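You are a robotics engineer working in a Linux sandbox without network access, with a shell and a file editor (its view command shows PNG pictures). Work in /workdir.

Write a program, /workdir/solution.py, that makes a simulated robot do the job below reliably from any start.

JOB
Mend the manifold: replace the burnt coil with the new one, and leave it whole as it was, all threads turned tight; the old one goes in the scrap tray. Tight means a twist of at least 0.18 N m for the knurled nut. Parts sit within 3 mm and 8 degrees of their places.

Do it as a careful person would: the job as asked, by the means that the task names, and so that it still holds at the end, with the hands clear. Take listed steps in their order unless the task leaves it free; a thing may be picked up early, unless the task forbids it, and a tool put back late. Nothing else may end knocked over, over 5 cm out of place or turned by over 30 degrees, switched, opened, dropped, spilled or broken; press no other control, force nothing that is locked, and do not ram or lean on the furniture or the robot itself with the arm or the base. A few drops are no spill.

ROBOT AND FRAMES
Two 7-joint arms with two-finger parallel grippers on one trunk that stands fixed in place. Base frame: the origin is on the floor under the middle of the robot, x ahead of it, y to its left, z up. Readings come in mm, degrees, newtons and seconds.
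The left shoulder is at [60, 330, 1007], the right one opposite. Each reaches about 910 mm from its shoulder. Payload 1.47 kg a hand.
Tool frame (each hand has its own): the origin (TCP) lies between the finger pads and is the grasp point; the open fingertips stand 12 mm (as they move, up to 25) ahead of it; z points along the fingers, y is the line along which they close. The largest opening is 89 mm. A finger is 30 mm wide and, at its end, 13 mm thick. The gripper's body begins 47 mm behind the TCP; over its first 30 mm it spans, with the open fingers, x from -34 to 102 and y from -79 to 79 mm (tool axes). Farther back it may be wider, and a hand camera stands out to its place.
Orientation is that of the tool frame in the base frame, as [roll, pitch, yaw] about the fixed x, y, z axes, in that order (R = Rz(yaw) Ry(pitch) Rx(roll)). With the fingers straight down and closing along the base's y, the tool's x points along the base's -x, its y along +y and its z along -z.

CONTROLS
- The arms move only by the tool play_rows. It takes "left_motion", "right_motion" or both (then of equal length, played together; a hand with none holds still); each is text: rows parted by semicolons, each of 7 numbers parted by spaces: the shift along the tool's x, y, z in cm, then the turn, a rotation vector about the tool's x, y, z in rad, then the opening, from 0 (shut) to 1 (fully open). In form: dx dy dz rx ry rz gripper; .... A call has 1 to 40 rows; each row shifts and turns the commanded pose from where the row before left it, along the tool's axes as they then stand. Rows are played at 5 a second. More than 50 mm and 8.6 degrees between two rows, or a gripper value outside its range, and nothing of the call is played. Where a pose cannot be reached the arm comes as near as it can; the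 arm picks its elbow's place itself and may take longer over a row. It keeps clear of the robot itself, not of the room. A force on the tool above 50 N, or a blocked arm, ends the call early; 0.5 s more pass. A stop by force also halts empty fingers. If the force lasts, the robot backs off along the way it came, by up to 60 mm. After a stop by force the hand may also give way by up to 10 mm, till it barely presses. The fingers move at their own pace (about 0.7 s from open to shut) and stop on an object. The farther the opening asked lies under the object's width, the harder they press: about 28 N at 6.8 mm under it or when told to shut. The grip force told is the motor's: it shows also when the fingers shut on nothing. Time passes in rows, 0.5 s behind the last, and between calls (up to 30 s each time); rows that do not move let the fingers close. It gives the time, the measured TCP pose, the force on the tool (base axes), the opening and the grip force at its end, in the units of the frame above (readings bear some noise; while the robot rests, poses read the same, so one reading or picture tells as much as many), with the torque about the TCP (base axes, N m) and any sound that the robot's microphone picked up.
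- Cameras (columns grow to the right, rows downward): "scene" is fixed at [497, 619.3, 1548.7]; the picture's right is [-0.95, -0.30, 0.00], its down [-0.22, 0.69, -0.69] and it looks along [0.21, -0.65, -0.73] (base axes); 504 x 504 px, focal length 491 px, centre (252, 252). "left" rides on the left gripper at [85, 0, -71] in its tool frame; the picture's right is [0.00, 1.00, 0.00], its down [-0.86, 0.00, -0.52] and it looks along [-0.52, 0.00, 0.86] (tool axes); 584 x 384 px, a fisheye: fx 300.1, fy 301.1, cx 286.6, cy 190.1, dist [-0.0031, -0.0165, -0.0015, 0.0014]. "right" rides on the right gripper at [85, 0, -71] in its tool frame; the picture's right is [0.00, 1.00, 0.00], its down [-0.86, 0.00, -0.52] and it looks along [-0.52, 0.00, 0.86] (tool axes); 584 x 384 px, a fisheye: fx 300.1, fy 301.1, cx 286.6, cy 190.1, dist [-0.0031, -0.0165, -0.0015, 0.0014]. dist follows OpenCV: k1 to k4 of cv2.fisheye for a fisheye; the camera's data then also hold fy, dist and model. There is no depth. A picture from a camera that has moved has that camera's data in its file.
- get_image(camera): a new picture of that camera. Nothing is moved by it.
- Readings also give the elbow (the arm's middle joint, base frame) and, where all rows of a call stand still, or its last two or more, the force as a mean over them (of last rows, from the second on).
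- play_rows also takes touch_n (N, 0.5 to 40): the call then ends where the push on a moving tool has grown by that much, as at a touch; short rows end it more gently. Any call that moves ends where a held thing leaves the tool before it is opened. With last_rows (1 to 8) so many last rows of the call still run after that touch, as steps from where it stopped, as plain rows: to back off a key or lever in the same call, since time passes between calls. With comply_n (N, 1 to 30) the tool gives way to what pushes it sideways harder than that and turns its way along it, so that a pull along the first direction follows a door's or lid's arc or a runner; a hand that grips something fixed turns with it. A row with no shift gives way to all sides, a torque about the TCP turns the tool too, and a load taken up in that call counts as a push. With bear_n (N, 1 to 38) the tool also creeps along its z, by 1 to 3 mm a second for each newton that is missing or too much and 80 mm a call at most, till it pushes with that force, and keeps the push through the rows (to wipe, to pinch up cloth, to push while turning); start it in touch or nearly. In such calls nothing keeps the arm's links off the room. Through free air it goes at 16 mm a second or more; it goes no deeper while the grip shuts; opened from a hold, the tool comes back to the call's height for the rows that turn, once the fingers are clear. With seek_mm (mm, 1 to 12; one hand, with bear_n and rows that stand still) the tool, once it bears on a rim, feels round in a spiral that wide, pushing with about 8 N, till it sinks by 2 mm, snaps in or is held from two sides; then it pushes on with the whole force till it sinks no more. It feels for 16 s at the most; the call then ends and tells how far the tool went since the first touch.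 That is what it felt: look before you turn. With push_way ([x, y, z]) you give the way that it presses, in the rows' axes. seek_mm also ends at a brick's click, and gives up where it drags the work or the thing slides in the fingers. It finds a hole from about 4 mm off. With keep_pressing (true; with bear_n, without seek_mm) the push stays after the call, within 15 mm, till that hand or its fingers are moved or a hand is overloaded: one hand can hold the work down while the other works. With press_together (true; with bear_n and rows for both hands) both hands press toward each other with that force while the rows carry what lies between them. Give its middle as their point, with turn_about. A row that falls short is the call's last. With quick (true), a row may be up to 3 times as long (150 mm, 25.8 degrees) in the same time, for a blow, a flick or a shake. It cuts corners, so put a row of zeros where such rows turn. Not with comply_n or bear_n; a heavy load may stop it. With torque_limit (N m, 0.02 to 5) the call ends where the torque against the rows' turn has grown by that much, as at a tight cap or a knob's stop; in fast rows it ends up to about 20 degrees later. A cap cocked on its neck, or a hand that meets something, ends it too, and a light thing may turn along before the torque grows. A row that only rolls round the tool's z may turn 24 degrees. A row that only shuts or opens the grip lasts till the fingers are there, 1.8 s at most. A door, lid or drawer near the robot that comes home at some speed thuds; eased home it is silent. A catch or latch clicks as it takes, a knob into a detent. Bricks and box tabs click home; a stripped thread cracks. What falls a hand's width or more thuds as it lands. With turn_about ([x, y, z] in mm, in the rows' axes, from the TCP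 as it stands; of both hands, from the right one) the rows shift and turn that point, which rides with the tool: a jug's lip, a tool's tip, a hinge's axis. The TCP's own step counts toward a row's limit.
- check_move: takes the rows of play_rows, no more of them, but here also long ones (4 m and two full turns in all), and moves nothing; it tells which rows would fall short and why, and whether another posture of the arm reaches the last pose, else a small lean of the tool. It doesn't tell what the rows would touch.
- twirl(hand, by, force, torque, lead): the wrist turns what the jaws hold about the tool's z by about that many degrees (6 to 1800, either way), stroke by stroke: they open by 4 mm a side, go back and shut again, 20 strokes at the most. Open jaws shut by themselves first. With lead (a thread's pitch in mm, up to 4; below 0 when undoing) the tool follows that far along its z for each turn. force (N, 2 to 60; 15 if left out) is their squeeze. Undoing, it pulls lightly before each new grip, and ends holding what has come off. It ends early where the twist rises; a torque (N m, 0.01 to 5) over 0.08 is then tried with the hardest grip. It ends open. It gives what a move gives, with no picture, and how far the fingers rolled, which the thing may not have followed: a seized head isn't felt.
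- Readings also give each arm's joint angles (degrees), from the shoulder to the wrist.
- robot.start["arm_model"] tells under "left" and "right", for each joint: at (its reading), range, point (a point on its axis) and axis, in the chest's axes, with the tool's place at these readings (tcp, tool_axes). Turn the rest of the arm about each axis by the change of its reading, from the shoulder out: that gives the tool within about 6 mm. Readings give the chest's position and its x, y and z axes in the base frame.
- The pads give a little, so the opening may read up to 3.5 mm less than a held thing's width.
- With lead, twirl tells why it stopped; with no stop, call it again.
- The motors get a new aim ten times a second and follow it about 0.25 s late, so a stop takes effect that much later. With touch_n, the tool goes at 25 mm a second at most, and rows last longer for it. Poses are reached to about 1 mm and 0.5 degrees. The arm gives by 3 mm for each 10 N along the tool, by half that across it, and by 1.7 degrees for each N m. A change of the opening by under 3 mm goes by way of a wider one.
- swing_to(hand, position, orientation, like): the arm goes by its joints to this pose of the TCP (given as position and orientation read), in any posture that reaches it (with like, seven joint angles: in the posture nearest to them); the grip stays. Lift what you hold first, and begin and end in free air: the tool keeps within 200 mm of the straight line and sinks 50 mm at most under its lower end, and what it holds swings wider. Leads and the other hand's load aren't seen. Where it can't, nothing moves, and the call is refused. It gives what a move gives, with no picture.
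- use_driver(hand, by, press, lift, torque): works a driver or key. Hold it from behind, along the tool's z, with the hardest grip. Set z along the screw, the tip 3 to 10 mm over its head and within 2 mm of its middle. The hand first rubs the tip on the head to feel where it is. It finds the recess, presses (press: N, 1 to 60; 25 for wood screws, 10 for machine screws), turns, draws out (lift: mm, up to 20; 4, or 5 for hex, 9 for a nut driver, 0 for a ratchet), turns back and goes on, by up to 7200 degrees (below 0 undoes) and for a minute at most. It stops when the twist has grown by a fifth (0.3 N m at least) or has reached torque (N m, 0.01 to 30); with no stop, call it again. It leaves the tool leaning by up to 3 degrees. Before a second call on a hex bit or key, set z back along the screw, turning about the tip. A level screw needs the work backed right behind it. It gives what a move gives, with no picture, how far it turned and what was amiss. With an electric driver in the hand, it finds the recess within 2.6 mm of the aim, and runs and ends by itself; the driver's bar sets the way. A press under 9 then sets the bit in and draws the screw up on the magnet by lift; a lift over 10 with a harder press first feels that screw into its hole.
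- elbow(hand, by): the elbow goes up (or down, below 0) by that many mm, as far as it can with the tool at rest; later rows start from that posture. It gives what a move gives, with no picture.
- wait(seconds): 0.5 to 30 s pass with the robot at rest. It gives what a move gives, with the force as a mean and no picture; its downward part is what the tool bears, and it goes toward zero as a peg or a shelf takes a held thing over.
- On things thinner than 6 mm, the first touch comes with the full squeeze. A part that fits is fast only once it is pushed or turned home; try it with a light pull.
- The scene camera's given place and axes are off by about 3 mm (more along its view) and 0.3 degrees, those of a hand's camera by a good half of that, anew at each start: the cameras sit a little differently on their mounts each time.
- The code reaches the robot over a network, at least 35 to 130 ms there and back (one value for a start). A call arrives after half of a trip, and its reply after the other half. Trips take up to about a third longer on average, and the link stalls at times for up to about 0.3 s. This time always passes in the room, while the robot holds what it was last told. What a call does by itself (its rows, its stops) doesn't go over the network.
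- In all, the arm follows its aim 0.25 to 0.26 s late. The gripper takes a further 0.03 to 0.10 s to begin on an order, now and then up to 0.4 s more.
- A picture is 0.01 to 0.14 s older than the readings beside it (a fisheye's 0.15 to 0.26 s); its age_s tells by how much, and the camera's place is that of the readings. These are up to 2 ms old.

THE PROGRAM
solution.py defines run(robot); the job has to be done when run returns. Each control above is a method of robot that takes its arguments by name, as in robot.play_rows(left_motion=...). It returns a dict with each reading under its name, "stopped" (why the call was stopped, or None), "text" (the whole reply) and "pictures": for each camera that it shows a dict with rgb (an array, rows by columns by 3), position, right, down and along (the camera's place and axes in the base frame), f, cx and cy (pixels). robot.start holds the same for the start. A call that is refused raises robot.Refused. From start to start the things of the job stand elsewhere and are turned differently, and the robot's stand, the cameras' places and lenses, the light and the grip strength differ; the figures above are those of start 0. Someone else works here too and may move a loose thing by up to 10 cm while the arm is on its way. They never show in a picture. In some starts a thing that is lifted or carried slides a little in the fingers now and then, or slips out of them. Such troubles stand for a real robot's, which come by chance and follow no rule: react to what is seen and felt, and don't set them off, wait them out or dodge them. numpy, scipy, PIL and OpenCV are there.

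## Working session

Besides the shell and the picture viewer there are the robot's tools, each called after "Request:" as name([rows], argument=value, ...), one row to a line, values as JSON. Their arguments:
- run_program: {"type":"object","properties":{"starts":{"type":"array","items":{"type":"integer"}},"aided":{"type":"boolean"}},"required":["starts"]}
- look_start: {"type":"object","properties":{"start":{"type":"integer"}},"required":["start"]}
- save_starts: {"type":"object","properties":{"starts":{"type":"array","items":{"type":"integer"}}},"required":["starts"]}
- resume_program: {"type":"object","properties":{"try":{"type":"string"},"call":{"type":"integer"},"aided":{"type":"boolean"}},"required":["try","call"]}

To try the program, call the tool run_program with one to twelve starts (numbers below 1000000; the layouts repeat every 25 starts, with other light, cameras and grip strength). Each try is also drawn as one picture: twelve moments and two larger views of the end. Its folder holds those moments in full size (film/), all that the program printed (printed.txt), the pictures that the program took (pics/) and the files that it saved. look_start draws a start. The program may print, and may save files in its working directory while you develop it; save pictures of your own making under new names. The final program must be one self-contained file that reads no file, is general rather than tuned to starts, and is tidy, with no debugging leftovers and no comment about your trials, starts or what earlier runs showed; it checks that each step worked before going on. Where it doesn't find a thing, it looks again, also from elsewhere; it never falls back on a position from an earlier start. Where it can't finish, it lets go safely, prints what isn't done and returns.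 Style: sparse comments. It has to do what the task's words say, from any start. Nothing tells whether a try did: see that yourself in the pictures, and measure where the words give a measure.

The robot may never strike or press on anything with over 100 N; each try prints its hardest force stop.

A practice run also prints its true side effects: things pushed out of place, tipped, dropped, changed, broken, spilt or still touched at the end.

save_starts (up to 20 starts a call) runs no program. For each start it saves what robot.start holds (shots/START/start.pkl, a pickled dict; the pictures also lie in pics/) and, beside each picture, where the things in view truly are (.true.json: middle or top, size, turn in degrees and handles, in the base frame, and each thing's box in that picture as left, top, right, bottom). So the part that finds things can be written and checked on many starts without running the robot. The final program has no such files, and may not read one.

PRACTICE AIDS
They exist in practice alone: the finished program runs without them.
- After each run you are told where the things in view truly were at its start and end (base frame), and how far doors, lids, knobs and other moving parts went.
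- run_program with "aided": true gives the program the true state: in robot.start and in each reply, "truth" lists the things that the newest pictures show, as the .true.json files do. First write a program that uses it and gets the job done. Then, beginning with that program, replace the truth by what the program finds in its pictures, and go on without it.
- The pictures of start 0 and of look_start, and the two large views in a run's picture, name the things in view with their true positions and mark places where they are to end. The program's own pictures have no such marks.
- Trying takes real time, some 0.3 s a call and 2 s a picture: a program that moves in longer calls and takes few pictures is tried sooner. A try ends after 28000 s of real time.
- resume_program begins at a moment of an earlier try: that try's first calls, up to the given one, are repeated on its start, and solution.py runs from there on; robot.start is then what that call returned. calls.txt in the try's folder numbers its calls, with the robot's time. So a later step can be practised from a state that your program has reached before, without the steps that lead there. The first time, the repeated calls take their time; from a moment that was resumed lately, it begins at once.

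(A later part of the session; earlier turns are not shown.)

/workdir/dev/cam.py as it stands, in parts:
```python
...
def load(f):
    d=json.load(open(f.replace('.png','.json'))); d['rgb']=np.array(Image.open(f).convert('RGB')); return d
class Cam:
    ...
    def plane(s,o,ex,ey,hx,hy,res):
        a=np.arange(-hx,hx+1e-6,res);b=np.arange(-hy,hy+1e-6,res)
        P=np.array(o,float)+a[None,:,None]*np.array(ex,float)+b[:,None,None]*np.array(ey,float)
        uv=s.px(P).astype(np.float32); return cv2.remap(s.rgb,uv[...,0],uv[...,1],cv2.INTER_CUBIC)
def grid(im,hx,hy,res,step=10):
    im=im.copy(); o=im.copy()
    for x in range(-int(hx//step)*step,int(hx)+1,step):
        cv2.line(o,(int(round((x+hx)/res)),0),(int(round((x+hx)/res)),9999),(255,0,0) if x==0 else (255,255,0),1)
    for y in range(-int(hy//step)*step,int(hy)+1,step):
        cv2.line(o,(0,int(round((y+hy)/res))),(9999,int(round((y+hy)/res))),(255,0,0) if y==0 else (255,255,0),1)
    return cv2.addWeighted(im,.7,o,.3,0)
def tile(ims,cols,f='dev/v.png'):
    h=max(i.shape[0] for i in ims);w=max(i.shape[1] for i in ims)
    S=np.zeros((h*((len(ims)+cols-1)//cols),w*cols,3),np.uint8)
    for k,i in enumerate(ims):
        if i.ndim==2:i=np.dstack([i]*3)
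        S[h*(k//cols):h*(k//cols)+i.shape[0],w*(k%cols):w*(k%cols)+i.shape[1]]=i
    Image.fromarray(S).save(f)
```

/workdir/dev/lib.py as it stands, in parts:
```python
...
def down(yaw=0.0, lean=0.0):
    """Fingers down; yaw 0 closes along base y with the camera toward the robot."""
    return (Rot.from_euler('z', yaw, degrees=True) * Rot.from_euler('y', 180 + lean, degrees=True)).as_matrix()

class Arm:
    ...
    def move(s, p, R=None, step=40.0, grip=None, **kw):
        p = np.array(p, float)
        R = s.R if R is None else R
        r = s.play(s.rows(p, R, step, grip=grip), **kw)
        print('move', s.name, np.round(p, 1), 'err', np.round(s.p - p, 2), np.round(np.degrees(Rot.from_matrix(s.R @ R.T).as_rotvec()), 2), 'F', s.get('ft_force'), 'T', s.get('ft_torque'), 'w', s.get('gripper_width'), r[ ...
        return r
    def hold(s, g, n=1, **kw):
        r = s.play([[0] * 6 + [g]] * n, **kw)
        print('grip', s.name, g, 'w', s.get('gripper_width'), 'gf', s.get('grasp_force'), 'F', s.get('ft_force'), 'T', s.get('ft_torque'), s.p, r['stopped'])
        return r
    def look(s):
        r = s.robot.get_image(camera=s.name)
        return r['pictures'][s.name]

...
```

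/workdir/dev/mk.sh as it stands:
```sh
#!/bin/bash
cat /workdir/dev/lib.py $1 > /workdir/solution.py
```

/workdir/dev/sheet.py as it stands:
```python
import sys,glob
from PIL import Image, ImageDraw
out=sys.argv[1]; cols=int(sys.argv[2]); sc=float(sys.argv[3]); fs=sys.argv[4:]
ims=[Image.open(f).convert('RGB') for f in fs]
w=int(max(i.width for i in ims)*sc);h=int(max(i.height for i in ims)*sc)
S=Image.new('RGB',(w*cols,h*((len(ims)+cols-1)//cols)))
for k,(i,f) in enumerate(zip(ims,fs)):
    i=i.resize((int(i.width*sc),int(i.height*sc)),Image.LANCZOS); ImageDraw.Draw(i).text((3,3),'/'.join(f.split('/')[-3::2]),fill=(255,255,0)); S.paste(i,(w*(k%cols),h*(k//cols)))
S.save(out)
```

View /workdir/dev/v.png

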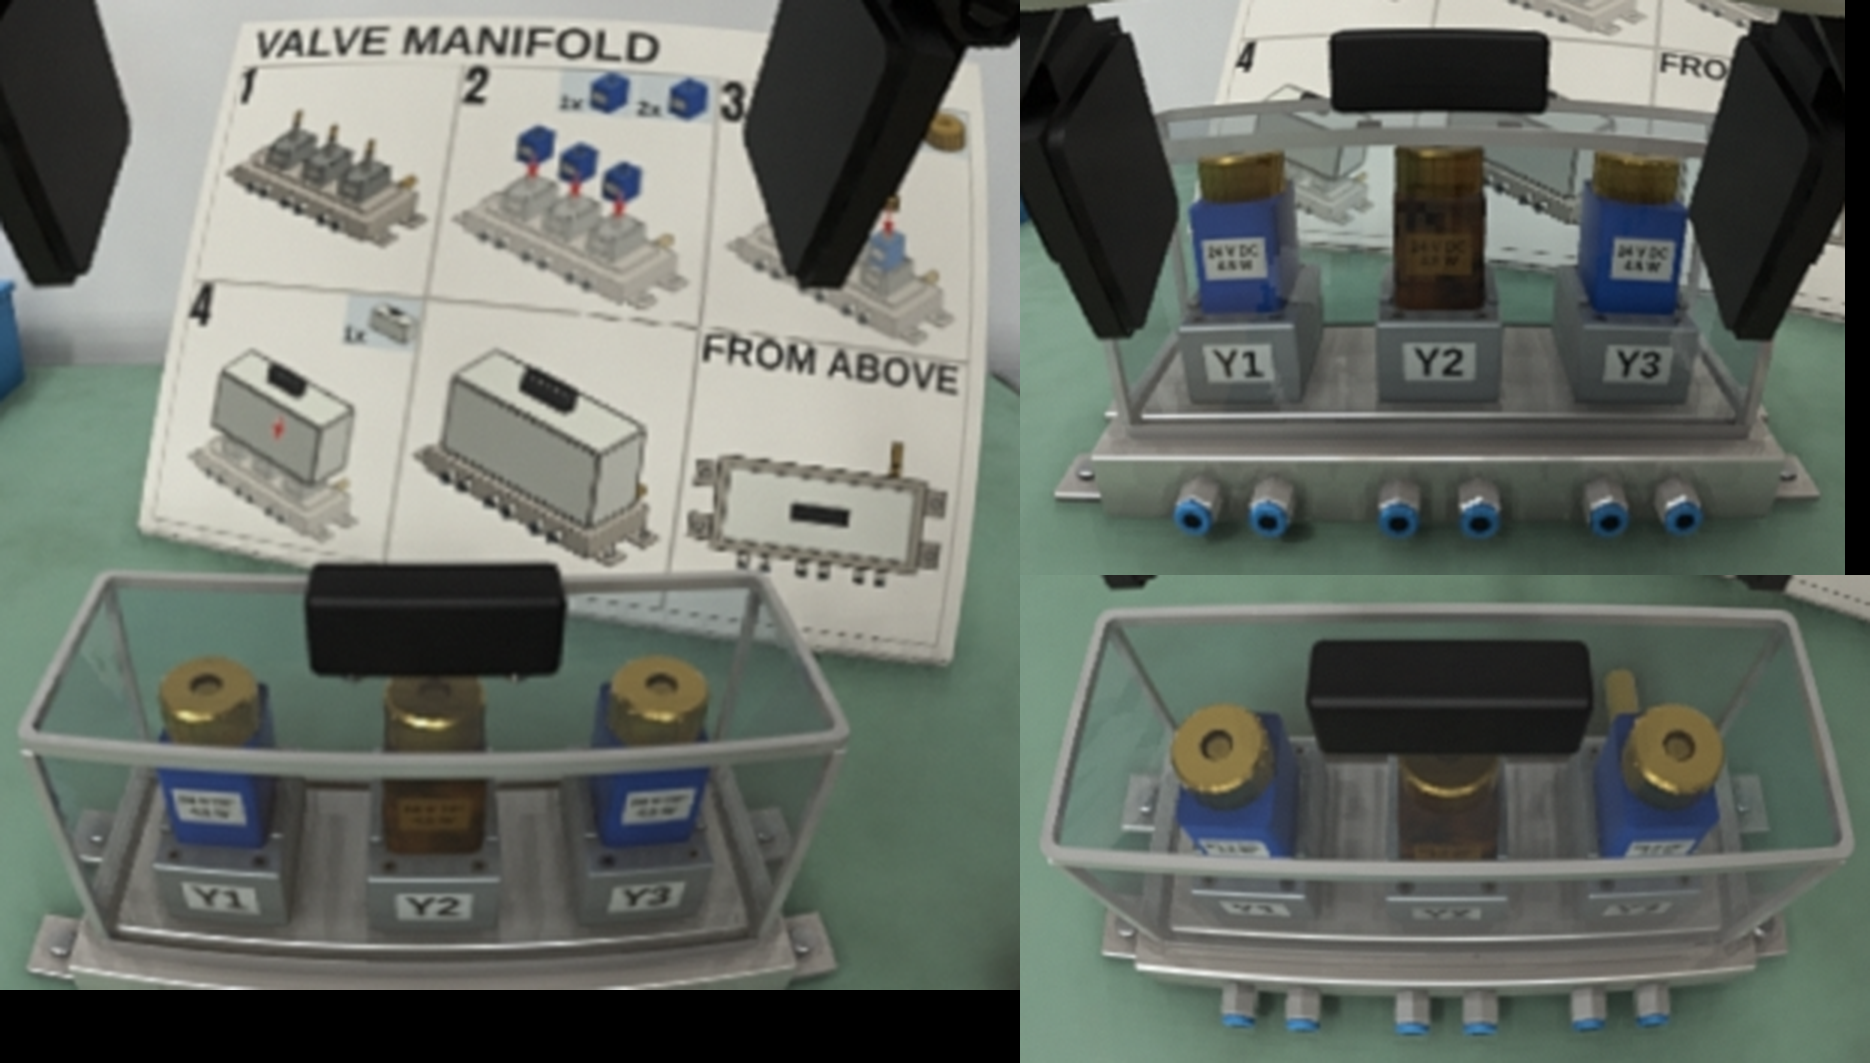

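```bash
cd /workdir; echo $PYTHONPATH; cat > dev/py <<'E'
#!/bin/bash
PYTHONPATH=/workdir/dev:$PYTHONPATH exec python3 "$@"
E
chmod +x dev/py; dev/py -c "
from cam import *
D='runs/003_start0/pics/'
ims=[]
g=lambda im:(255*(im/255.)**.6).astype(np.uint8)
for n in ['004','002','014']:
    c=Cam(load(D+n+'_left.png')); ims.append(grid(g(c.plane([725,150,875],[0,-1,0],[-1,0,0],45,30,.2)),45,30,.2))
for n in ['009','007','011']:
    c=Cam(load(D+n+'_left.png')); ims.append(grid(g(c.plane([717,150,860],[0,-1,0],[0,0,-1],45,30,.2)),45,30,.2))
for n in ['025','023','021']:
    c=Cam(load(D+n+'_left.png')); a=np.radians(-35); ims.append(grid(g(c.plane([578,136,772],[np.cos(a),np.sin(a),0],[np.sin(a),-np.cos(a),0],45,30,.2)),45,30,.2))
tile(ims,3)"
```

```text
(no output)
```

View /workdir/dev/v.png

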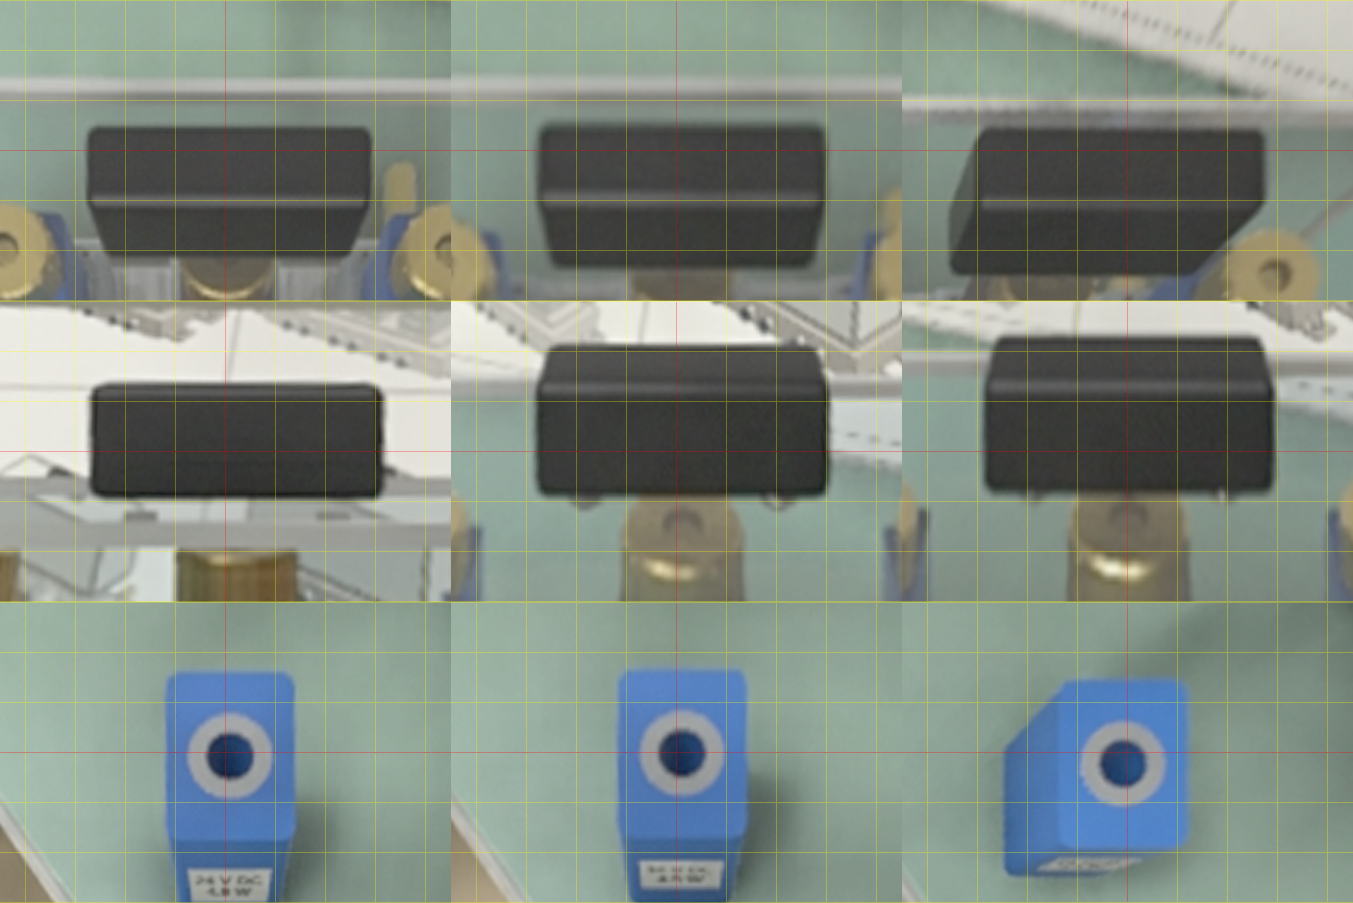

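```bash
cd /workdir; cat > dev/kin.py <<'E'
import numpy as np, pickle
from scipy.spatial.transform import Rotation as Rot
from lib import down
class Kin:
    def __init__(s,start,hand):
        m=start['arm_model'][hand]; c=np.array(start['chest position']); A=np.array(start['chest axes'],float)
        s.q0=np.radians(m['at']); s.lim=np.radians(m['range']); s.pt=c+np.array(m['point'])@A; ax=np.array(m['axis'])@A
        s.ax=ax/np.linalg.norm(ax,axis=1,keepdims=True); s.p0=c+np.array(m['tcp'])@A; s.R0=(np.array(m['tool_axes'])@A).T
    def fk(s,q):
        Rs=Rot.from_rotvec(s.ax*(q-s.q0)[:,None]).as_matrix()
        R=np.eye(3);t=np.zeros(3);P=[];X=[]
        for i in range(7):
            P.append(R@s.pt[i]+t);X.append(R@s.ax[i])
            t=t+R@(s.pt[i]-Rs[i]@s.pt[i]);R=R@Rs[i]
        return R@s.p0+t,R@s.R0,np.array(P),np.array(X)
    def ik(s,p,R,q,n=60,margin=0):
        q=q.copy()
        for _ in range(n):
            pp,RR,P,X=s.fk(q)
            e=np.r_[p-pp,200*Rot.from_matrix(R@RR.T).as_rotvec()]
            if np.linalg.norm(e)<.3:break
            J=np.r_[np.cross(X,pp-P).T,200*X.T]
            dq=J.T@np.linalg.solve(J@J.T+100*np.eye(6),e)
            q=np.clip(q+dq*min(1,.3/np.abs(dq).max()),s.lim[:,0]+margin,s.lim[:,1]-margin)
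        return q,np.linalg.norm(e)
if __name__=='__main__':
    st=pickle.load(open('shots/0/start.pkl','rb'))
    K=Kin(st,'left')
    print(K.fk(np.radians([37.0, 36.6, -32.9, 65.3, 19.0, 83.1, -172.9]))[:2])
    print(np.round(K.fk(np.zeros(7))[0],1),np.round(K.fk(np.zeros(7))[2],1),np.round(K.fk(np.zeros(7))[3],2))
    K.lim[6]=[-9,9]
    for z in [770,850,950,1000,1050]:
        for lean in [0,-10,-20,-30,-40]:
            q=K.q0.copy()
            for x in range(500,1100,5):
                q,e=K.ik(np.array([x,330,z]),down(0,lean),q)
                if e>1:break
            print(z,lean,x-5-60,end=' | ')
        print()
    for s in range(25):
        st=pickle.load(open(f'shots/{s}/start.pkl','rb')); print(s,st['left_joint angles'],st['right_joint angles'])
E
dev/py dev/kin.py
```

```text
(array([ 663.44761917,  148.2990449 , 1000.91410271]), array([[-9.99998254e-01,  1.74454584e-03,  7.86728999e-04],
       [ 1.74519855e-03,  9.99998366e-01,  6.26097582e-04],
       [-7.85595232e-04,  6.27429260e-04, -9.99999655e-01]]))
[ -40.9  330.  1889.2] [[  60.   330.  1006.9]
 [  60.   330.  1006.9]
 [  60.1  330.  1299.9]
 [ 112.5  330.  1299.9]
 [  35.2  330.1 1642.4]
 [  35.2  330.1 1642.4]
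 [ -40.9  330.1 1739.4]] [[ 0.  0. -1.]
 [-0.  1.  0.]
 [-0.  0. -1.]
 [-0.  1. -0.]
 [-0. -0. -1.]
 [-0.  1. -0.]
 [-0. -0. -1.]]
770 0 725 | 770 -10 765 | 770 -20 805 | 770 -30 835 | 770 -40 855 | 
850 0 715 | 850 -10 760 | 850 -20 800 | 850 -30 835 | 850 -40 865 | 
950 0 695 | 950 -10 740 | 950 -20 785 | 950 -30 825 | 950 -40 860 | 
1000 0 680 | 1000 -10 725 | 1000 -20 770 | 1000 -30 815 | 1000 -40 850 | 
1050 0 655 | 1050 -10 705 | 1050 -20 755 | 1050 -30 800 | 1050 -40 840 | 
0 [56.1, -30.5, -19.6, 116.6, -9.8, 92.4, -141.4] [25.0, 0.9, 3.7, 100.0, -0.1, 79.1, -151.2]
1 [83.0, -42.8, -45.7, 121.0, -29.2, 91.6, -134.9] [57.4, -10.5, -27.7, 115.6, -5.1, 73.8, -148.5]
2 [80.5, -46.1, -47.6, 118.3, -32.4, 95.7, -140.3] [83.7, -17.3, -50.0, 114.6, -13.5, 77.0, -141.9]
3 [-76.7, -28.0, 49.3, 119.3, 21.1, 80.5, 145.4] [4.3, 18.9, 31.5, 82.7, -9.9, 81.2, -144.1]
4 [74.2, -24.3, -51.0, 120.9, -19.3, 75.8, -149.2] [81.1, -28.9, -48.4, 121.9, -21.6, 79.0, -139.2]
5 [72.5, -26.1, -43.1, 124.5, -18.0, 75.8, -143.0] [80.8, -32.5, -48.1, 123.6, -24.0, 80.3, -138.1]
6 [38.4, -19.0, -14.8, 119.3, -4.9, 79.2, -154.8] [83.1, -20.7, -50.2, 118.8, -16.3, 75.3, -141.0]
7 [52.6, -27.9, -17.0, 117.6, -7.9, 89.2, -142.5] [58.4, -22.8, -20.0, 115.2, -7.6, 86.3, -139.7]
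8 [82.5, -47.0, -44.2, 121.7, -30.9, 95.0, -134.0] [84.5, -19.4, -51.0, 117.1, -15.5, 75.9, -141.0]
9 [55.8, -24.2, -39.5, 124.7, -15.7, 75.0, -157.0] [57.5, -22.3, -19.5, 118.5, -7.3, 82.7, -139.7]
10 [83.5, -35.3, -50.2, 125.1, -26.8, 80.4, -136.0] [83.2, -17.2, -49.3, 113.3, -13.3, 78.4, -142.1]
11 [39.1, -16.6, -14.8, 122.9, -4.4, 73.2, -153.8] [79.5, -32.6, -45.4, 118.7, -22.7, 85.9, -139.2]
12 [79.2, -55.5, -42.3, 117.0, -35.4, 106.6, -139.6] [37.5, -10.4, 1.3, 103.0, 0.2, 87.4, -141.1]
13 [65.5, -40.9, -25.6, 120.5, -16.5, 97.2, -136.5] [46.4, -15.5, -8.4, 111.5, -2.3, 83.9, -141.4]
14 [58.6, -48.2, -31.1, 123.3, -23.0, 99.7, -147.4] [30.6, -9.6, 8.4, 104.1, 1.5, 85.2, -141.3]
15 [51.9, -41.3, -28.1, 121.7, -18.2, 95.8, -151.9] [47.9, -16.8, -10.2, 117.1, -3.0, 79.4, -141.3]
16 [-41.3, -31.7, 26.8, 121.7, 13.7, 87.3, 161.3] [38.5, -6.2, 3.7, 108.5, 0.4, 77.6, -137.9]
17 [61.1, -30.8, -23.3, 120.1, -11.7, 88.6, -138.9] [86.0, -21.8, -50.9, 114.0, -17.1, 80.5, -139.9]
18 [84.4, -33.7, -50.1, 122.6, -25.5, 81.4, -136.4] [60.3, -11.6, -30.2, 113.0, -6.0, 77.2, -148.0]
19 [40.2, -12.4, -13.3, 113.9, -2.9, 78.3, -152.2] [82.1, -29.4, -48.0, 119.2, -21.7, 82.0, -138.8]
20 [39.5, -14.7, -13.8, 115.0, -3.5, 79.3, -153.1] [81.0, -30.5, -46.4, 117.4, -21.7, 85.0, -139.2]
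21 [84.7, -46.5, -42.4, 114.4, -30.0, 101.7, -134.1] [47.8, -17.1, -10.2, 118.8, -3.1, 78.0, -141.4]
22 [63.0, -42.8, -37.2, 118.5, -24.4, 97.3, -149.3] [42.3, -13.0, -3.9, 107.7, -0.9, 85.2, -141.4]
23 [66.2, -21.4, -37.4, 121.9, -13.3, 75.7, -146.0] [56.7, -19.1, -18.1, 117.9, -5.9, 80.4, -139.5]
24 [38.4, -19.6, -15.7, 125.5, -5.4, 73.5, -154.9] [82.2, -25.4, -48.9, 119.4, -19.3, 78.6, -139.9]
```

```bash
cd /workdir; cat > dev/e2.py <<'E'
def show(r):
    print('   TEXT', [l for l in r['text'].split('\n') if not l.startswith(('right', 'chest', 'left_elbow'))])
def tr(L, names):
    r = L.robot.get_image(camera=L.name)
    print('   TRUTH', [(t['name'], t['centre'], t['yaw'], t['tilt']) for t in r['truth'] if t['name'] in names and 'centre' in t])
def run(robot):
    st = {'r': robot.start}
    L = Arm(robot, 'left', st)
    L.move([600, 330, 900], down(90))
    L.move([600, 330, 780], down(90))
    for w in [89, 70, 58, 45, 34, 26, 16, 0]:
        L.hold(w / 89)
        r = L.move([600, 330, 745], touch_n=3)
        L.move([600, 330, 775])
    show(r)
    M = np.array([725, 150, 0.])
    L.move([600, 330, 930], grip=0.5)
    L.move(M + [0, 0, 930]); L.look()
    L.move(M + [0, 0, 881]); L.move(M + [0, 0, 881]); L.look()
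    show(L.hold(0)); L.hold(0, 3); L.look()
    L.move(M + [0, 0, 890], step=2); L.hold(0, 3)
    L.move(M + [0, 0, 970], step=10); L.hold(0, 3); tr(L, ['clear hood'])
    L.move([650, 400, 970], step=20); tr(L, ['clear hood'])
    L.move([650, 400, 870], step=20)
    L.move([650, 400, 845], touch_n=3); L.hold(0.5)
    L.move([650, 400, 930]); tr(L, ['clear hood'])
    L.move(M + [0, 0, 930]); L.look()
    L.move(M + [0, 0, 880]); L.look()
    L.move(M + [0, 0, 854]); L.move(M + [0, 0, 854]); L.look()
    L.hold(0); L.hold(0, 3)
    L.hold(0.45)
    L.move(M + [0, 0, 854], down(180)); L.move(M + [0, 0, 854], down(180)); L.look()
    L.hold(0); L.hold(0, 3)
    L.hold(0.45)
    r = robot.twirl(hand='left', by=-360, force=30, lead=-1.0); st['r'] = r; show(r)
    tr(L, ['knurled nut', 'burnt coil'])
E
dev/mk.sh dev/e2.py
```

```text
(no output)
```

Request:
run_program(starts=[0], aided=true)

```text
start 0: the program ran to its end; ended at 111 s after 65 calls; force stops 0; side effects: none; picture: runs/004_start0/film.png
truly, at the start (base frame, mm): coil middle [725.0, 208.0, 812.0], turned -90.0 degrees; new coil middle [578.0, 136.0, 756.0], turned -35.0 degrees; coil middle [725.0, 92.0, 812.0], turned -90.0 degrees; clear hood middle [725.0, 150.0, 819.0], turned -90.0 degrees; knurled nut middle [725.0, 208.0, 834.0], turned -90.0 degrees; knurled nut middle [725.0, 150.0, 834.0], turned -90.0 degrees; knurled nut middle [725.0, 92.0, 834.0], turned -90.0 degrees; burnt coil middle [725.0, 150.0, 812.0], turned -90.0 degrees; scrap tray top [603.0, -95.0, 744.0], turned -91.0 degrees; scrap tray middle [603.0, -95.0, 757.0], turned -91.0 degrees
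truly, at the end (base frame, mm): coil middle [725.0, 208.0, 812.0], turned -90.0 degrees; new coil middle [578.0, 136.0, 756.0], turned -35.0 degrees; coil middle [725.0, 92.0, 812.0], turned -90.0 degrees; clear hood middle [650.0, 400.0, 795.0], turned -90.0 degrees; knurled nut middle [725.0, 208.0, 834.0], turned -90.0 degrees; knurled nut middle [725.0, 150.0, 836.0], turned -90.0 degrees; knurled nut middle [725.0, 92.0, 834.0], turned -90.0 degrees; burnt coil middle [725.0, 150.0, 812.0], turned -90.0 degrees; scrap tray top [603.0, -95.0, 744.0], turned -91.0 degrees; leaflet middle [989.0, 80.0, 873.0], turned -108.0 degrees; scrap tray middle [603.0, -95.0, 757.0], turned -91.0 degrees
-0.2, -0.3, -2.0] T [0.01, -0.01, 0.0] w 18.0 None t 52.7
move left [650. 400. 845.] err [ 0.3 -0.1 12.2] [-0.  -0.1  0. ] F [-1.8, -0.1, 2.1] T [-0.39, 0.1, -0.18] w 18.0 stopped in row 1 (left hand): the force on the tool changed by as much as was asked; the commanded pose now lies on the row's line, as far along as the tool got t 54.2
grip left 0.5 w 44.3 gf 0.2 F [0.6, -0.2, 0.7] T [0.01, -0.01, -0.01] [649.7 401.1 856.1] None
move left [650. 400. 930.] err [-1.3 -0.3  0. ] [0. 0. 0.] F [0.0, 0.1, -0.6] T [-0.02, -0.03, 0.0] w 44.3 None t 57.5
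   TRUTH [('clear hood', [650.0, 400.0, 795.0], -90.0, 0)]
move left [725. 150. 930.] err [2.1 1.5 1.7] [ 0.1 -0.   0.1] F [0.5, 0.8, 0.8] T [0.02, -0.01, 0.01] w 44.3 None t 59.7
move left [725. 150. 880.] err [-2.2 -2.7 -0.3] [-0.1  0.  -0.1] F [-0.2, -0.3, -0.1] T [0.04, 0.03, 0.02] w 44.3 None t 61.0
move left [725. 150. 854.] err [ 0.4 -0.7 -0.9] [0.  0.1 0. ] F [-0.1, 0.3, -1.2] T [0.03, 0.02, -0.02] w 44.3 None t 62.1
move left [725. 150. 854.] err [0.5 0.3 0.9] [-0.  -0.1 -0. ] F [-1.5, 0.2, 0.2] T [0.0, 0.02, 0.03] w 44.3 None t 63.0
grip left 0 w 26.0 gf 28.0 F [-1.8, 1.0, -0.1] T [-0.01, -0.01, -0.01] [725.2 150.3 854.8] None
grip left 0 w 26.0 gf 27.5 F [-1.6, 0.0, 0.4] T [0.01, 0.03, 0.03] [725.2 150.3 854.8] None
grip left 0.45 w 40.0 gf 0.0 F [0.2, -0.7, 0.6] T [-0.02, 0.02, -0.03] [725.9 150.6 854.5] None
move left [725. 150. 854.] err [ 0.9  1.4 -0.8] [ 0.  -0.   0.3] F [-0.8, 0.2, 0.7] T [0.02, 0.0, -0.01] w 40.0 None t 69.9
move left [725. 150. 854.] err [-0.2 -0.5  0.7] [-0.1 -0.   0.1] F [0.0, -0.6, 0.1] T [0.01, 0.0, 0.01] w 40.0 None t 70.7
grip left 0 w 25.8 gf 28.3 F [0.7, 0.8, 0.3] T [0.06, -0.02, -0.05] [724.9 149.9 854.9] None
grip left 0 w 25.8 gf 27.5 F [-1.3, 1.0, -0.1] T [0.05, -0.01, -0.05] [724.9 149.9 854.9] None
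grip left 0.45 w 40.3 gf 0.0 F [0.1, 0.9, 1.0] T [-0.01, 0.0, 0.0] [724.9 149.3 855.1] None
   TEXT ['time: 110.4', 'left_position: [725.0, 150.2, 857.4]', 'left_orientation: [-179.9, -0.1, -0.2]', 'left_ft_force: [-0.2, 0.7, -0.3]', 'left_mean force: [0.04, -0.02, 0.07]', 'left_ft_torque: [0.01, -0.02, 0.0]', 'left_gripper_width: 38.9', 'left_grasp_force: 0.0', 'left_joint angles: [24.2, 53.5, -17.3, 56.7, 14.4, 71.5, 8.8]', 'fingers rolled: -360.0', 'strokes: 4']
   TRUTH [('knurled nut', [725.0, 208.0, 834.0], -90.0, 0), ('knurled nut', [725.0, 150.0, 836.0], -90.0, 0), ('knurled nut', [725.0, 92.0, 834.0], -90.0, 0), ('burnt coil', [725.0, 150.0, 812.0], -90.0, 0)]
```

```bash
cd /workdir; head -45 runs/004_start0/printed.txt | cut -c1-175 | grep -v '^move left \[600. 330. 775' ; python3 dev/sheet.py dev/v.png 3 1 $(ls runs/004_start0/pics/*left.png | tail -n +2 | head -12)
```

```text
move left [600. 330. 900.] err [-0.8  0.7 -0.6] [-0.   0.2  0. ] F [0.7, -1.2, 0.4] T [0.03, 0.01, 0.01] w 88.7 None t 3.0
move left [600. 330. 780.] err [ 1.9  0.5 -0.1] [-0.  -0.1  0. ] F [-0.1, -0.1, 0.0] T [-0.02, 0.03, -0.03] w 88.7 None t 4.2
grip left 1.0 w 88.7 gf 0.1 F [0.4, 0.2, 0.4] T [-0.01, 0.03, -0.02] [601.5 330.1 779.8] None
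move left [600. 330. 745.] err [-1.   0.4  7.4] [ 0.   0.1 -0. ] F [-0.5, 0.0, 0.6] T [0.0, 0.05, 0.0] w 88.7 stopped in row 1 (left hand): the force on the tool changed by as
grip left 0.7865168539325843 w 69.9 gf 0.1 F [0.3, -0.9, -0.8] T [0.01, -0.01, 0.04] [600.2 330.2 775.9] None
move left [600. 330. 745.] err [ 1.2 -0.9 13.9] [ 0.   0.1 -0. ] F [-0.8, -0.1, 0.1] T [0.0, -0.01, -0.03] w 69.9 stopped in row 1 (left hand): the force on the tool changed b
grip left 0.651685393258427 w 57.9 gf 0.0 F [0.3, 0.2, 0.1] T [-0.02, 0.0, -0.02] [598.8 329.7 774.4] None
move left [600. 330. 745.] err [-0.5  0.4 16.6] [ 0.   0.1 -0. ] F [-0.6, 0.4, 1.5] T [0.02, 0.05, -0.02] w 57.9 stopped in row 1 (left hand): the force on the tool changed by
grip left 0.5056179775280899 w 44.7 gf 0.0 F [-1.0, -0.6, 0.2] T [0.05, 0.01, -0.02] [600.6 329.3 775.2] None
move left [600. 330. 745.] err [-0.8  0.1 18.8] [ 0.   0.1 -0. ] F [-0.4, 0.4, 0.6] T [0.0, 0.03, 0.0] w 45.4 stopped in row 1 (left hand): the force on the tool changed by as
grip left 0.38202247191011235 w 34.0 gf 0.0 F [1.5, 0.0, -0.5] T [0.0, 0.02, -0.01] [600.  330.1 774.6] None
move left [600. 330. 745.] err [ 0.9 -0.2 19.6] [ 0.   0.1 -0. ] F [0.3, -0.2, 0.6] T [0.0, -0.01, -0.01] w 34.0 stopped in row 1 (left hand): the force on the tool changed by
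grip left 0.29213483146067415 w 25.8 gf 0.1 F [0.3, -0.5, -0.9] T [0.03, -0.01, 0.0] [599.3 330.2 775.2] None
move left [600. 330. 745.] err [ 0.7 -0.4 20.1] [0. 0. 0.] F [-0.6, 0.4, 1.5] T [0.05, -0.01, -0.01] w 25.8 stopped in row 1 (left hand): the force on the tool changed by as m
grip left 0.1797752808988764 w 16.0 gf 0.1 F [0.3, 0.1, -0.6] T [-0.01, 0.01, 0.02] [598.3 329.9 774.3] None
move left [600. 330. 745.] err [-0.8  0.2 20.3] [-0.   0.1 -0. ] F [-0.5, 0.6, 0.7] T [0.0, 0.01, -0.02] w 16.0 stopped in row 1 (left hand): the force on the tool changed by 
grip left 0.0 w 0.0 gf 22.7 F [-0.3, 0.0, 0.5] T [0.0, 0.03, -0.03] [599.7 329.2 774.4] None
move left [600. 330. 745.] err [-0.1 -0.4 19.5] [0.  0.1 0. ] F [-0.3, -0.6, 2.0] T [0.01, 0.03, 0.0] w 0.0 stopped in row 1 (left hand): the force on the tool changed by as m
   TEXT ['time: 30.8', 'left_position: [599.9, 329.6, 764.5]', 'left_orientation: [-179.8, 0.0, -90.1]', 'left_ft_force: [-0.3, -0.6, 2.0]', 'left_ft_torque: [0.01, 0.03, 0.0]
move left [600. 330. 930.] err [ 1.5 -2.1  0.8] [0.  0.1 0. ] F [0.3, 0.3, -0.1] T [-0.01, 0.03, 0.02] w 43.8 None t 33.2
move left [725. 150. 930.] err [ 0.9  1.  -2.2] [0.1 0.1 0. ] F [0.0, 0.0, 0.4] T [-0.02, 0.02, 0.01] w 43.8 None t 35.0
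move left [725. 150. 881.] err [0.1 1.3 0.7] [-0.1 -0.1 -0.1] F [-0.3, 0.7, 0.7] T [0.0, -0.01, 0.01] w 43.8 None t 36.2
move left [725. 150. 881.] err [0.2 0.2 0. ] [0.  0.1 0.1] F [-0.3, -0.2, 0.1] T [-0.03, -0.03, -0.04] w 43.8 None t 37.1
grip left 0 w 18.0 gf 27.7 F [0.9, 0.5, -0.5] T [0.01, 0.02, -0.03] [725.3 150.2 881. ] None
   TEXT ['time: 38.4', 'left_position: [725.3, 150.2, 881.0]', 'left_orientation: [-179.8, 0.0, -90.1]', 'left_ft_force: [0.9, 0.5, -0.5]', 'left_mean force: [0.01, 0.05, 0.09
grip left 0 w 18.0 gf 28.1 F [-0.4, -0.3, -0.2] T [-0.01, 0.02, 0.04] [725.3 150.2 881. ] None
move left [725. 150. 890.] err [-1.3 -0.1  0.4] [ 0.   0.1 -0. ] F [-0.4, -0.1, -2.3] T [-0.04, -0.03, -0.03] w 18.0 None t 41.4
grip left 0 w 18.0 gf 28.2 F [0.7, 0.7, -1.6] T [-0.01, -0.01, 0.02] [723.8 149.9 890.6] None
move left [725. 150. 970.] err [ 0.6 -0.7 -0.6] [0.  0.1 0. ] F [0.1, -0.4, -3.4] T [-0.01, -0.03, 0.0] w 18.0 None t 45.0
grip left 0 w 18.0 gf 28.0 F [0.6, 0.0, -2.2] T [-0.01, -0.01, 0.0] [725.6 149.4 969.9] None
   TRUTH [('clear hood', [726.0, 149.0, 908.0], -90.0, 0)]
move left [650. 400. 970.] err [ 0.2 -0.3  1.5] [0. 0. 0.] F [0.1, -0.4, -2.2] T [-0.02, 0.01, -0.02] w 18.0 None t 50.6
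   TRUTH [('clear hood', [651.0, 399.0, 910.0], -90.0, 0)]
move left [650. 400. 870.] err [ 0.1 -0.3 -0.4] [0. 0. 0.] F [-0.2, -0.3, -2.0] T [0.01, -0.01, 0.0] w 18.0 None t 52.7
move left [650. 400. 845.] err [ 0.3 -0.1 12.2] [-0.  -0.1  0. ] F [-1.8, -0.1, 2.1] T [-0.39, 0.1, -0.18] w 18.0 stopped in row 1 (left hand): the force on the tool changed b
grip left 0.5 w 44.3 gf 0.2 F [0.6, -0.2, 0.7] T [0.01, -0.01, -0.01] [649.7 401.1 856.1] None
move left [650. 400. 930.] err [-1.3 -0.3  0. ] [0. 0. 0.] F [0.0, 0.1, -0.6] T [-0.02, -0.03, 0.0] w 44.3 None t 57.5
```

View /workdir/dev/v.png

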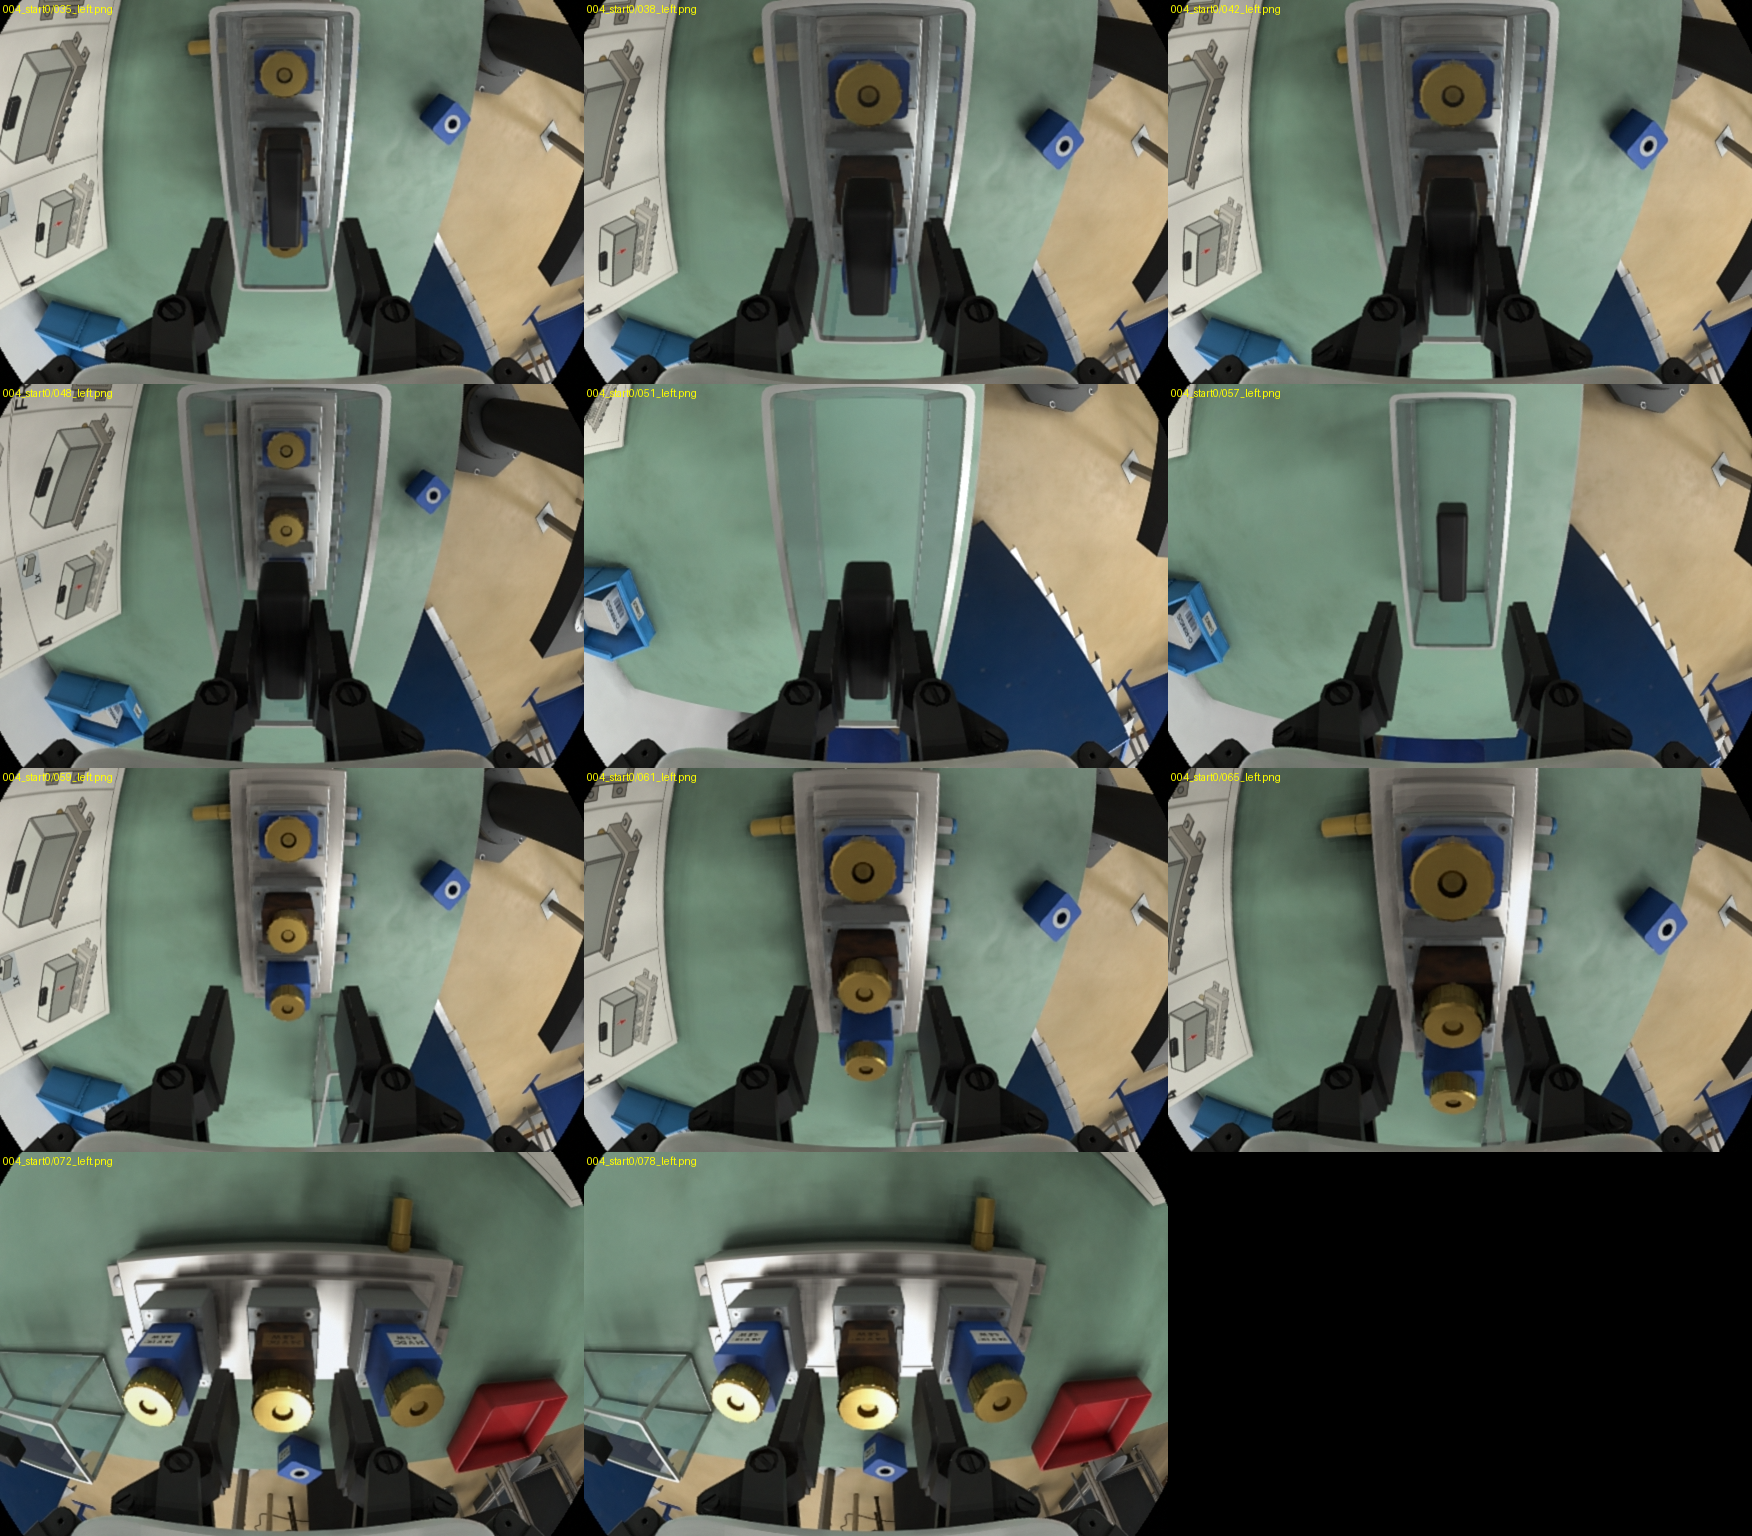

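```bash
cd /workdir; cat >> dev/lib.py <<'E'
def show(r):
    print('   TEXT', [l for l in r['text'].split('\n') if not l.startswith(('right', 'chest', 'left_elbow'))])
def tr(L, names):
    r = L.robot.get_image(camera=L.name)
    print('   TRUTH', [(t['name'], t['centre'], t['yaw'], t['tilt']) for t in r['truth'] if t['name'] in names and 'centre' in t])
E
cat > dev/e3.py <<'E'
def run(robot):
    st = {'r': robot.start}
    st['r'] = robot.wait(seconds=0.5)
    L = Arm(robot, 'left', st)
    M = np.array([725, 150, 0.])
    r = robot.twirl(hand='left', by=-1800, force=20, lead=-2.0); st['r'] = r; show(r)
    tr(L, ['knurled nut', 'burnt coil'])
    L.grip = 0
    L.hold(0)
    L.move(L.p + [0, 0, 30], step=5); tr(L, ['knurled nut', 'burnt coil'])
    for i in range(5): L.move(M + [0, 0, 900])
    for i in range(3): L.hold(0, 2)
    L.look()
    L.move(M + [0, 0, 900], down(90)); L.look()
    L.move([600, 240, 900], step=20)
    L.move([600, 240, 780], step=20)
    L.move([600, 240, 755], touch_n=2);  L.look()
    L.hold(.45)
    L.move([600, 240, 830]); tr(L, ['knurled nut', 'burnt coil'])
    L.move([600, 240, 900]); L.look()
    L.move(M + [0, 0, 900]); L.look()
    L.move(M + [0, 0, 900], down(180)); L.look()
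    L.move(M + [0, 0, 835]); L.move(M + [0, 0, 835]); L.look()
    L.hold(0); L.hold(0, 3)
    L.move(M + [0, 0, 890], step=4); tr(L, ['knurled nut', 'burnt coil']);  L.hold(0, 3)
    L.move(M + [0, 0, 920]); L.look()
    L.move([603, -95, 920], down(90), step=20); L.look()
    L.move([603, -95, 800], step=20); L.look()
    L.move([603, -95, 755], touch_n=2)
    L.hold(.45)
    L.move([603, -95, 900]);  tr(L, ['knurled nut', 'burnt coil'])
    L.move(M + [0, 0, 900]); L.look()
    L.move(M + [0, 0, 870]); L.look()
    L.move(M + [0, 0, 870], down(180)); L.look()
E
dev/mk.sh dev/e3.py
```

```text
(no output)
```

Request:
resume_program(try="004_start0", call=65, aided=true)

```text
start 0: the program ran to its end; ended at 223 s after 54 calls; force stops 1, the hardest at 50 N; side effects: vb nut is still touched; picture: runs/005_start0/film.png
truly, at the start (base frame, mm): coil middle [725.0, 208.0, 812.0], turned -90.0 degrees; new coil middle [578.0, 136.0, 756.0], turned -35.0 degrees; coil middle [725.0, 92.0, 812.0], turned -90.0 degrees; clear hood middle [725.0, 150.0, 819.0], turned -90.0 degrees; knurled nut middle [725.0, 208.0, 834.0], turned -90.0 degrees; knurled nut middle [725.0, 150.0, 834.0], turned -90.0 degrees; knurled nut middle [725.0, 92.0, 834.0], turned -90.0 degrees; burnt coil middle [725.0, 150.0, 812.0], turned -90.0 degrees; scrap tray top [603.0, -95.0, 744.0], turned -91.0 degrees; scrap tray middle [603.0, -95.0, 757.0], turned -91.0 degrees
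truly, at the end (base frame, mm): coil middle [725.0, 208.0, 812.0], turned -90.0 degrees; new coil middle [578.0, 136.0, 756.0], turned -35.0 degrees; coil middle [725.0, 92.0, 812.0], turned -90.0 degrees; clear hood middle [649.0, 400.0, 795.0], turned -90.0 degrees; knurled nut middle [725.0, 208.0, 834.0], turned -90.0 degrees; knurled nut middle [725.0, 150.0, 839.0], turned 78.0 degrees; knurled nut middle [725.0, 92.0, 834.0], turned -90.0 degrees; burnt coil middle [725.0, 150.0, 814.0], turned -86.0 degrees; scrap tray top [603.0, -95.0, 744.0], turned -91.0 degrees; leaflet middle [989.0, 80.0, 873.0], turned -108.0 degrees; scrap tray middle [603.0, -95.0, 757.0], turned -91.0 degrees
 err [-0.3  0.5 -1. ] [0. 0. 0.] F [0.6, 0.6, -0.5] T [-0.02, 0.0, 0.01] w 39.9 None t 205.4
grip left 0 w 25.9 gf 27.7 F [-0.8, -1.2, 0.9] T [0.01, -0.01, -0.1] [724.5 150.  834.3] None
grip left 0 w 25.9 gf 27.7 F [0.7, -0.3, -0.4] T [-0.03, 0.01, -0.08] [724.5 150.  834.3] None
move left [725. 150. 890.] err [ -1.2  -0.1 -50.7] [ 1.33  1.47 -0.31] F [2.4, -1.5, -8.4] T [-0.08, 0.02, -0.01] w 25.9 stopped in row 14 (left hand): the arm was blocked; the commanded pose is now the measured one t 211.9
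   TRUTH [('knurled nut', [725.0, 208.0, 834.0], -90.0, 0), ('knurled nut', [725.0, 150.0, 839.0], 73.0, 0), ('knurled nut', [725.0, 92.0, 834.0], -90.0, 0), ('burnt coil', [725.0, 151.0, 816.0], -87.0, 0)]
grip left 0 w 25.9 gf 28.5 F [2.8, -0.1, -6.9] T [-0.11, -0.03, -0.02] [723.7 149.9 839.3] None
move left [725. 150. 920.] err [ -1.4  -0.3 -80.5] [ 0.28  0.41 -0.11] F [17.0, -2.1, -27.9] T [-0.38, -0.54, -0.03] w 25.9 None t 214.3
move left [603. -95. 920.] err [120.4 244.7 -80.5] [-5.000e-02  2.190e+00 -8.741e+01] F [20.7, -2.7, -30.1] T [-0.43, -0.54, 0.0] w 25.9 None t 215.3
move left [603. -95. 800.] err [115.8 243.9  44.5] [ 0.04 -0.7   1.  ] F [3.1, 0.3, -7.1] T [-0.07, 0.08, -0.01] w 25.9 stopped in row 3 (left hand): the force on the tool passed its limit at 50 N (the readings are from after the stop); the commanded pose is now the measured one t 216.5
move left [603. -95. 755.] err [116.1 244.   89.5] [ 0.09  0.11 -0.  ] F [0.0, 0.8, -2.6] T [-0.01, -0.02, 0.0] w 25.9 stopped in row 1 (left hand): the force on the tool changed by as much as was asked; the commanded pose now lies on the row's line, as far along as the tool got t 217.7
grip left 0.45 w 39.6 gf 0.0 F [-0.5, 0.2, -0.4] T [0.02, -0.01, 0.0] [718.2 148.8 845.5] None
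move left [603. -95. 900.] err [109.7 235.7 -52.3] [0.1  0.01 0.5 ] F [1.4, 5.8, -1.8] T [0.0, 0.02, 0.08] w 40.9 None t 219.6
   TRUTH [('knurled nut', [725.0, 208.0, 834.0], -90.0, 0), ('knurled nut', [725.0, 150.0, 839.0], 82.0, 0), ('knurled nut', [725.0, 92.0, 834.0], -90.0, 0), ('burnt coil', [725.0, 150.0, 814.0], -86.0, 3)]
move left [725. 150. 900.] err [-12.7  -9.4 -47.4] [-0.21  0.09 -0.4 ] F [-2.5, 6.5, -2.2] T [0.05, 0.05, 0.15] w 40.9 None t 220.5
move left [725. 150. 870.] err [-10.5  -8.7 -14. ] [-0.  -0.  -0.2] F [-1.4, 5.0, -2.6] T [-0.02, 0.01, 0.08] w 40.4 None t 221.5
move left [725. 150. 870.] err [-10.4  -8.8 -13.7] [  -1.29    1.96 -176.49] F [-0.8, 4.2, -2.2] T [0.04, 0.07, 0.1] w 40.4 None t 222.5
```

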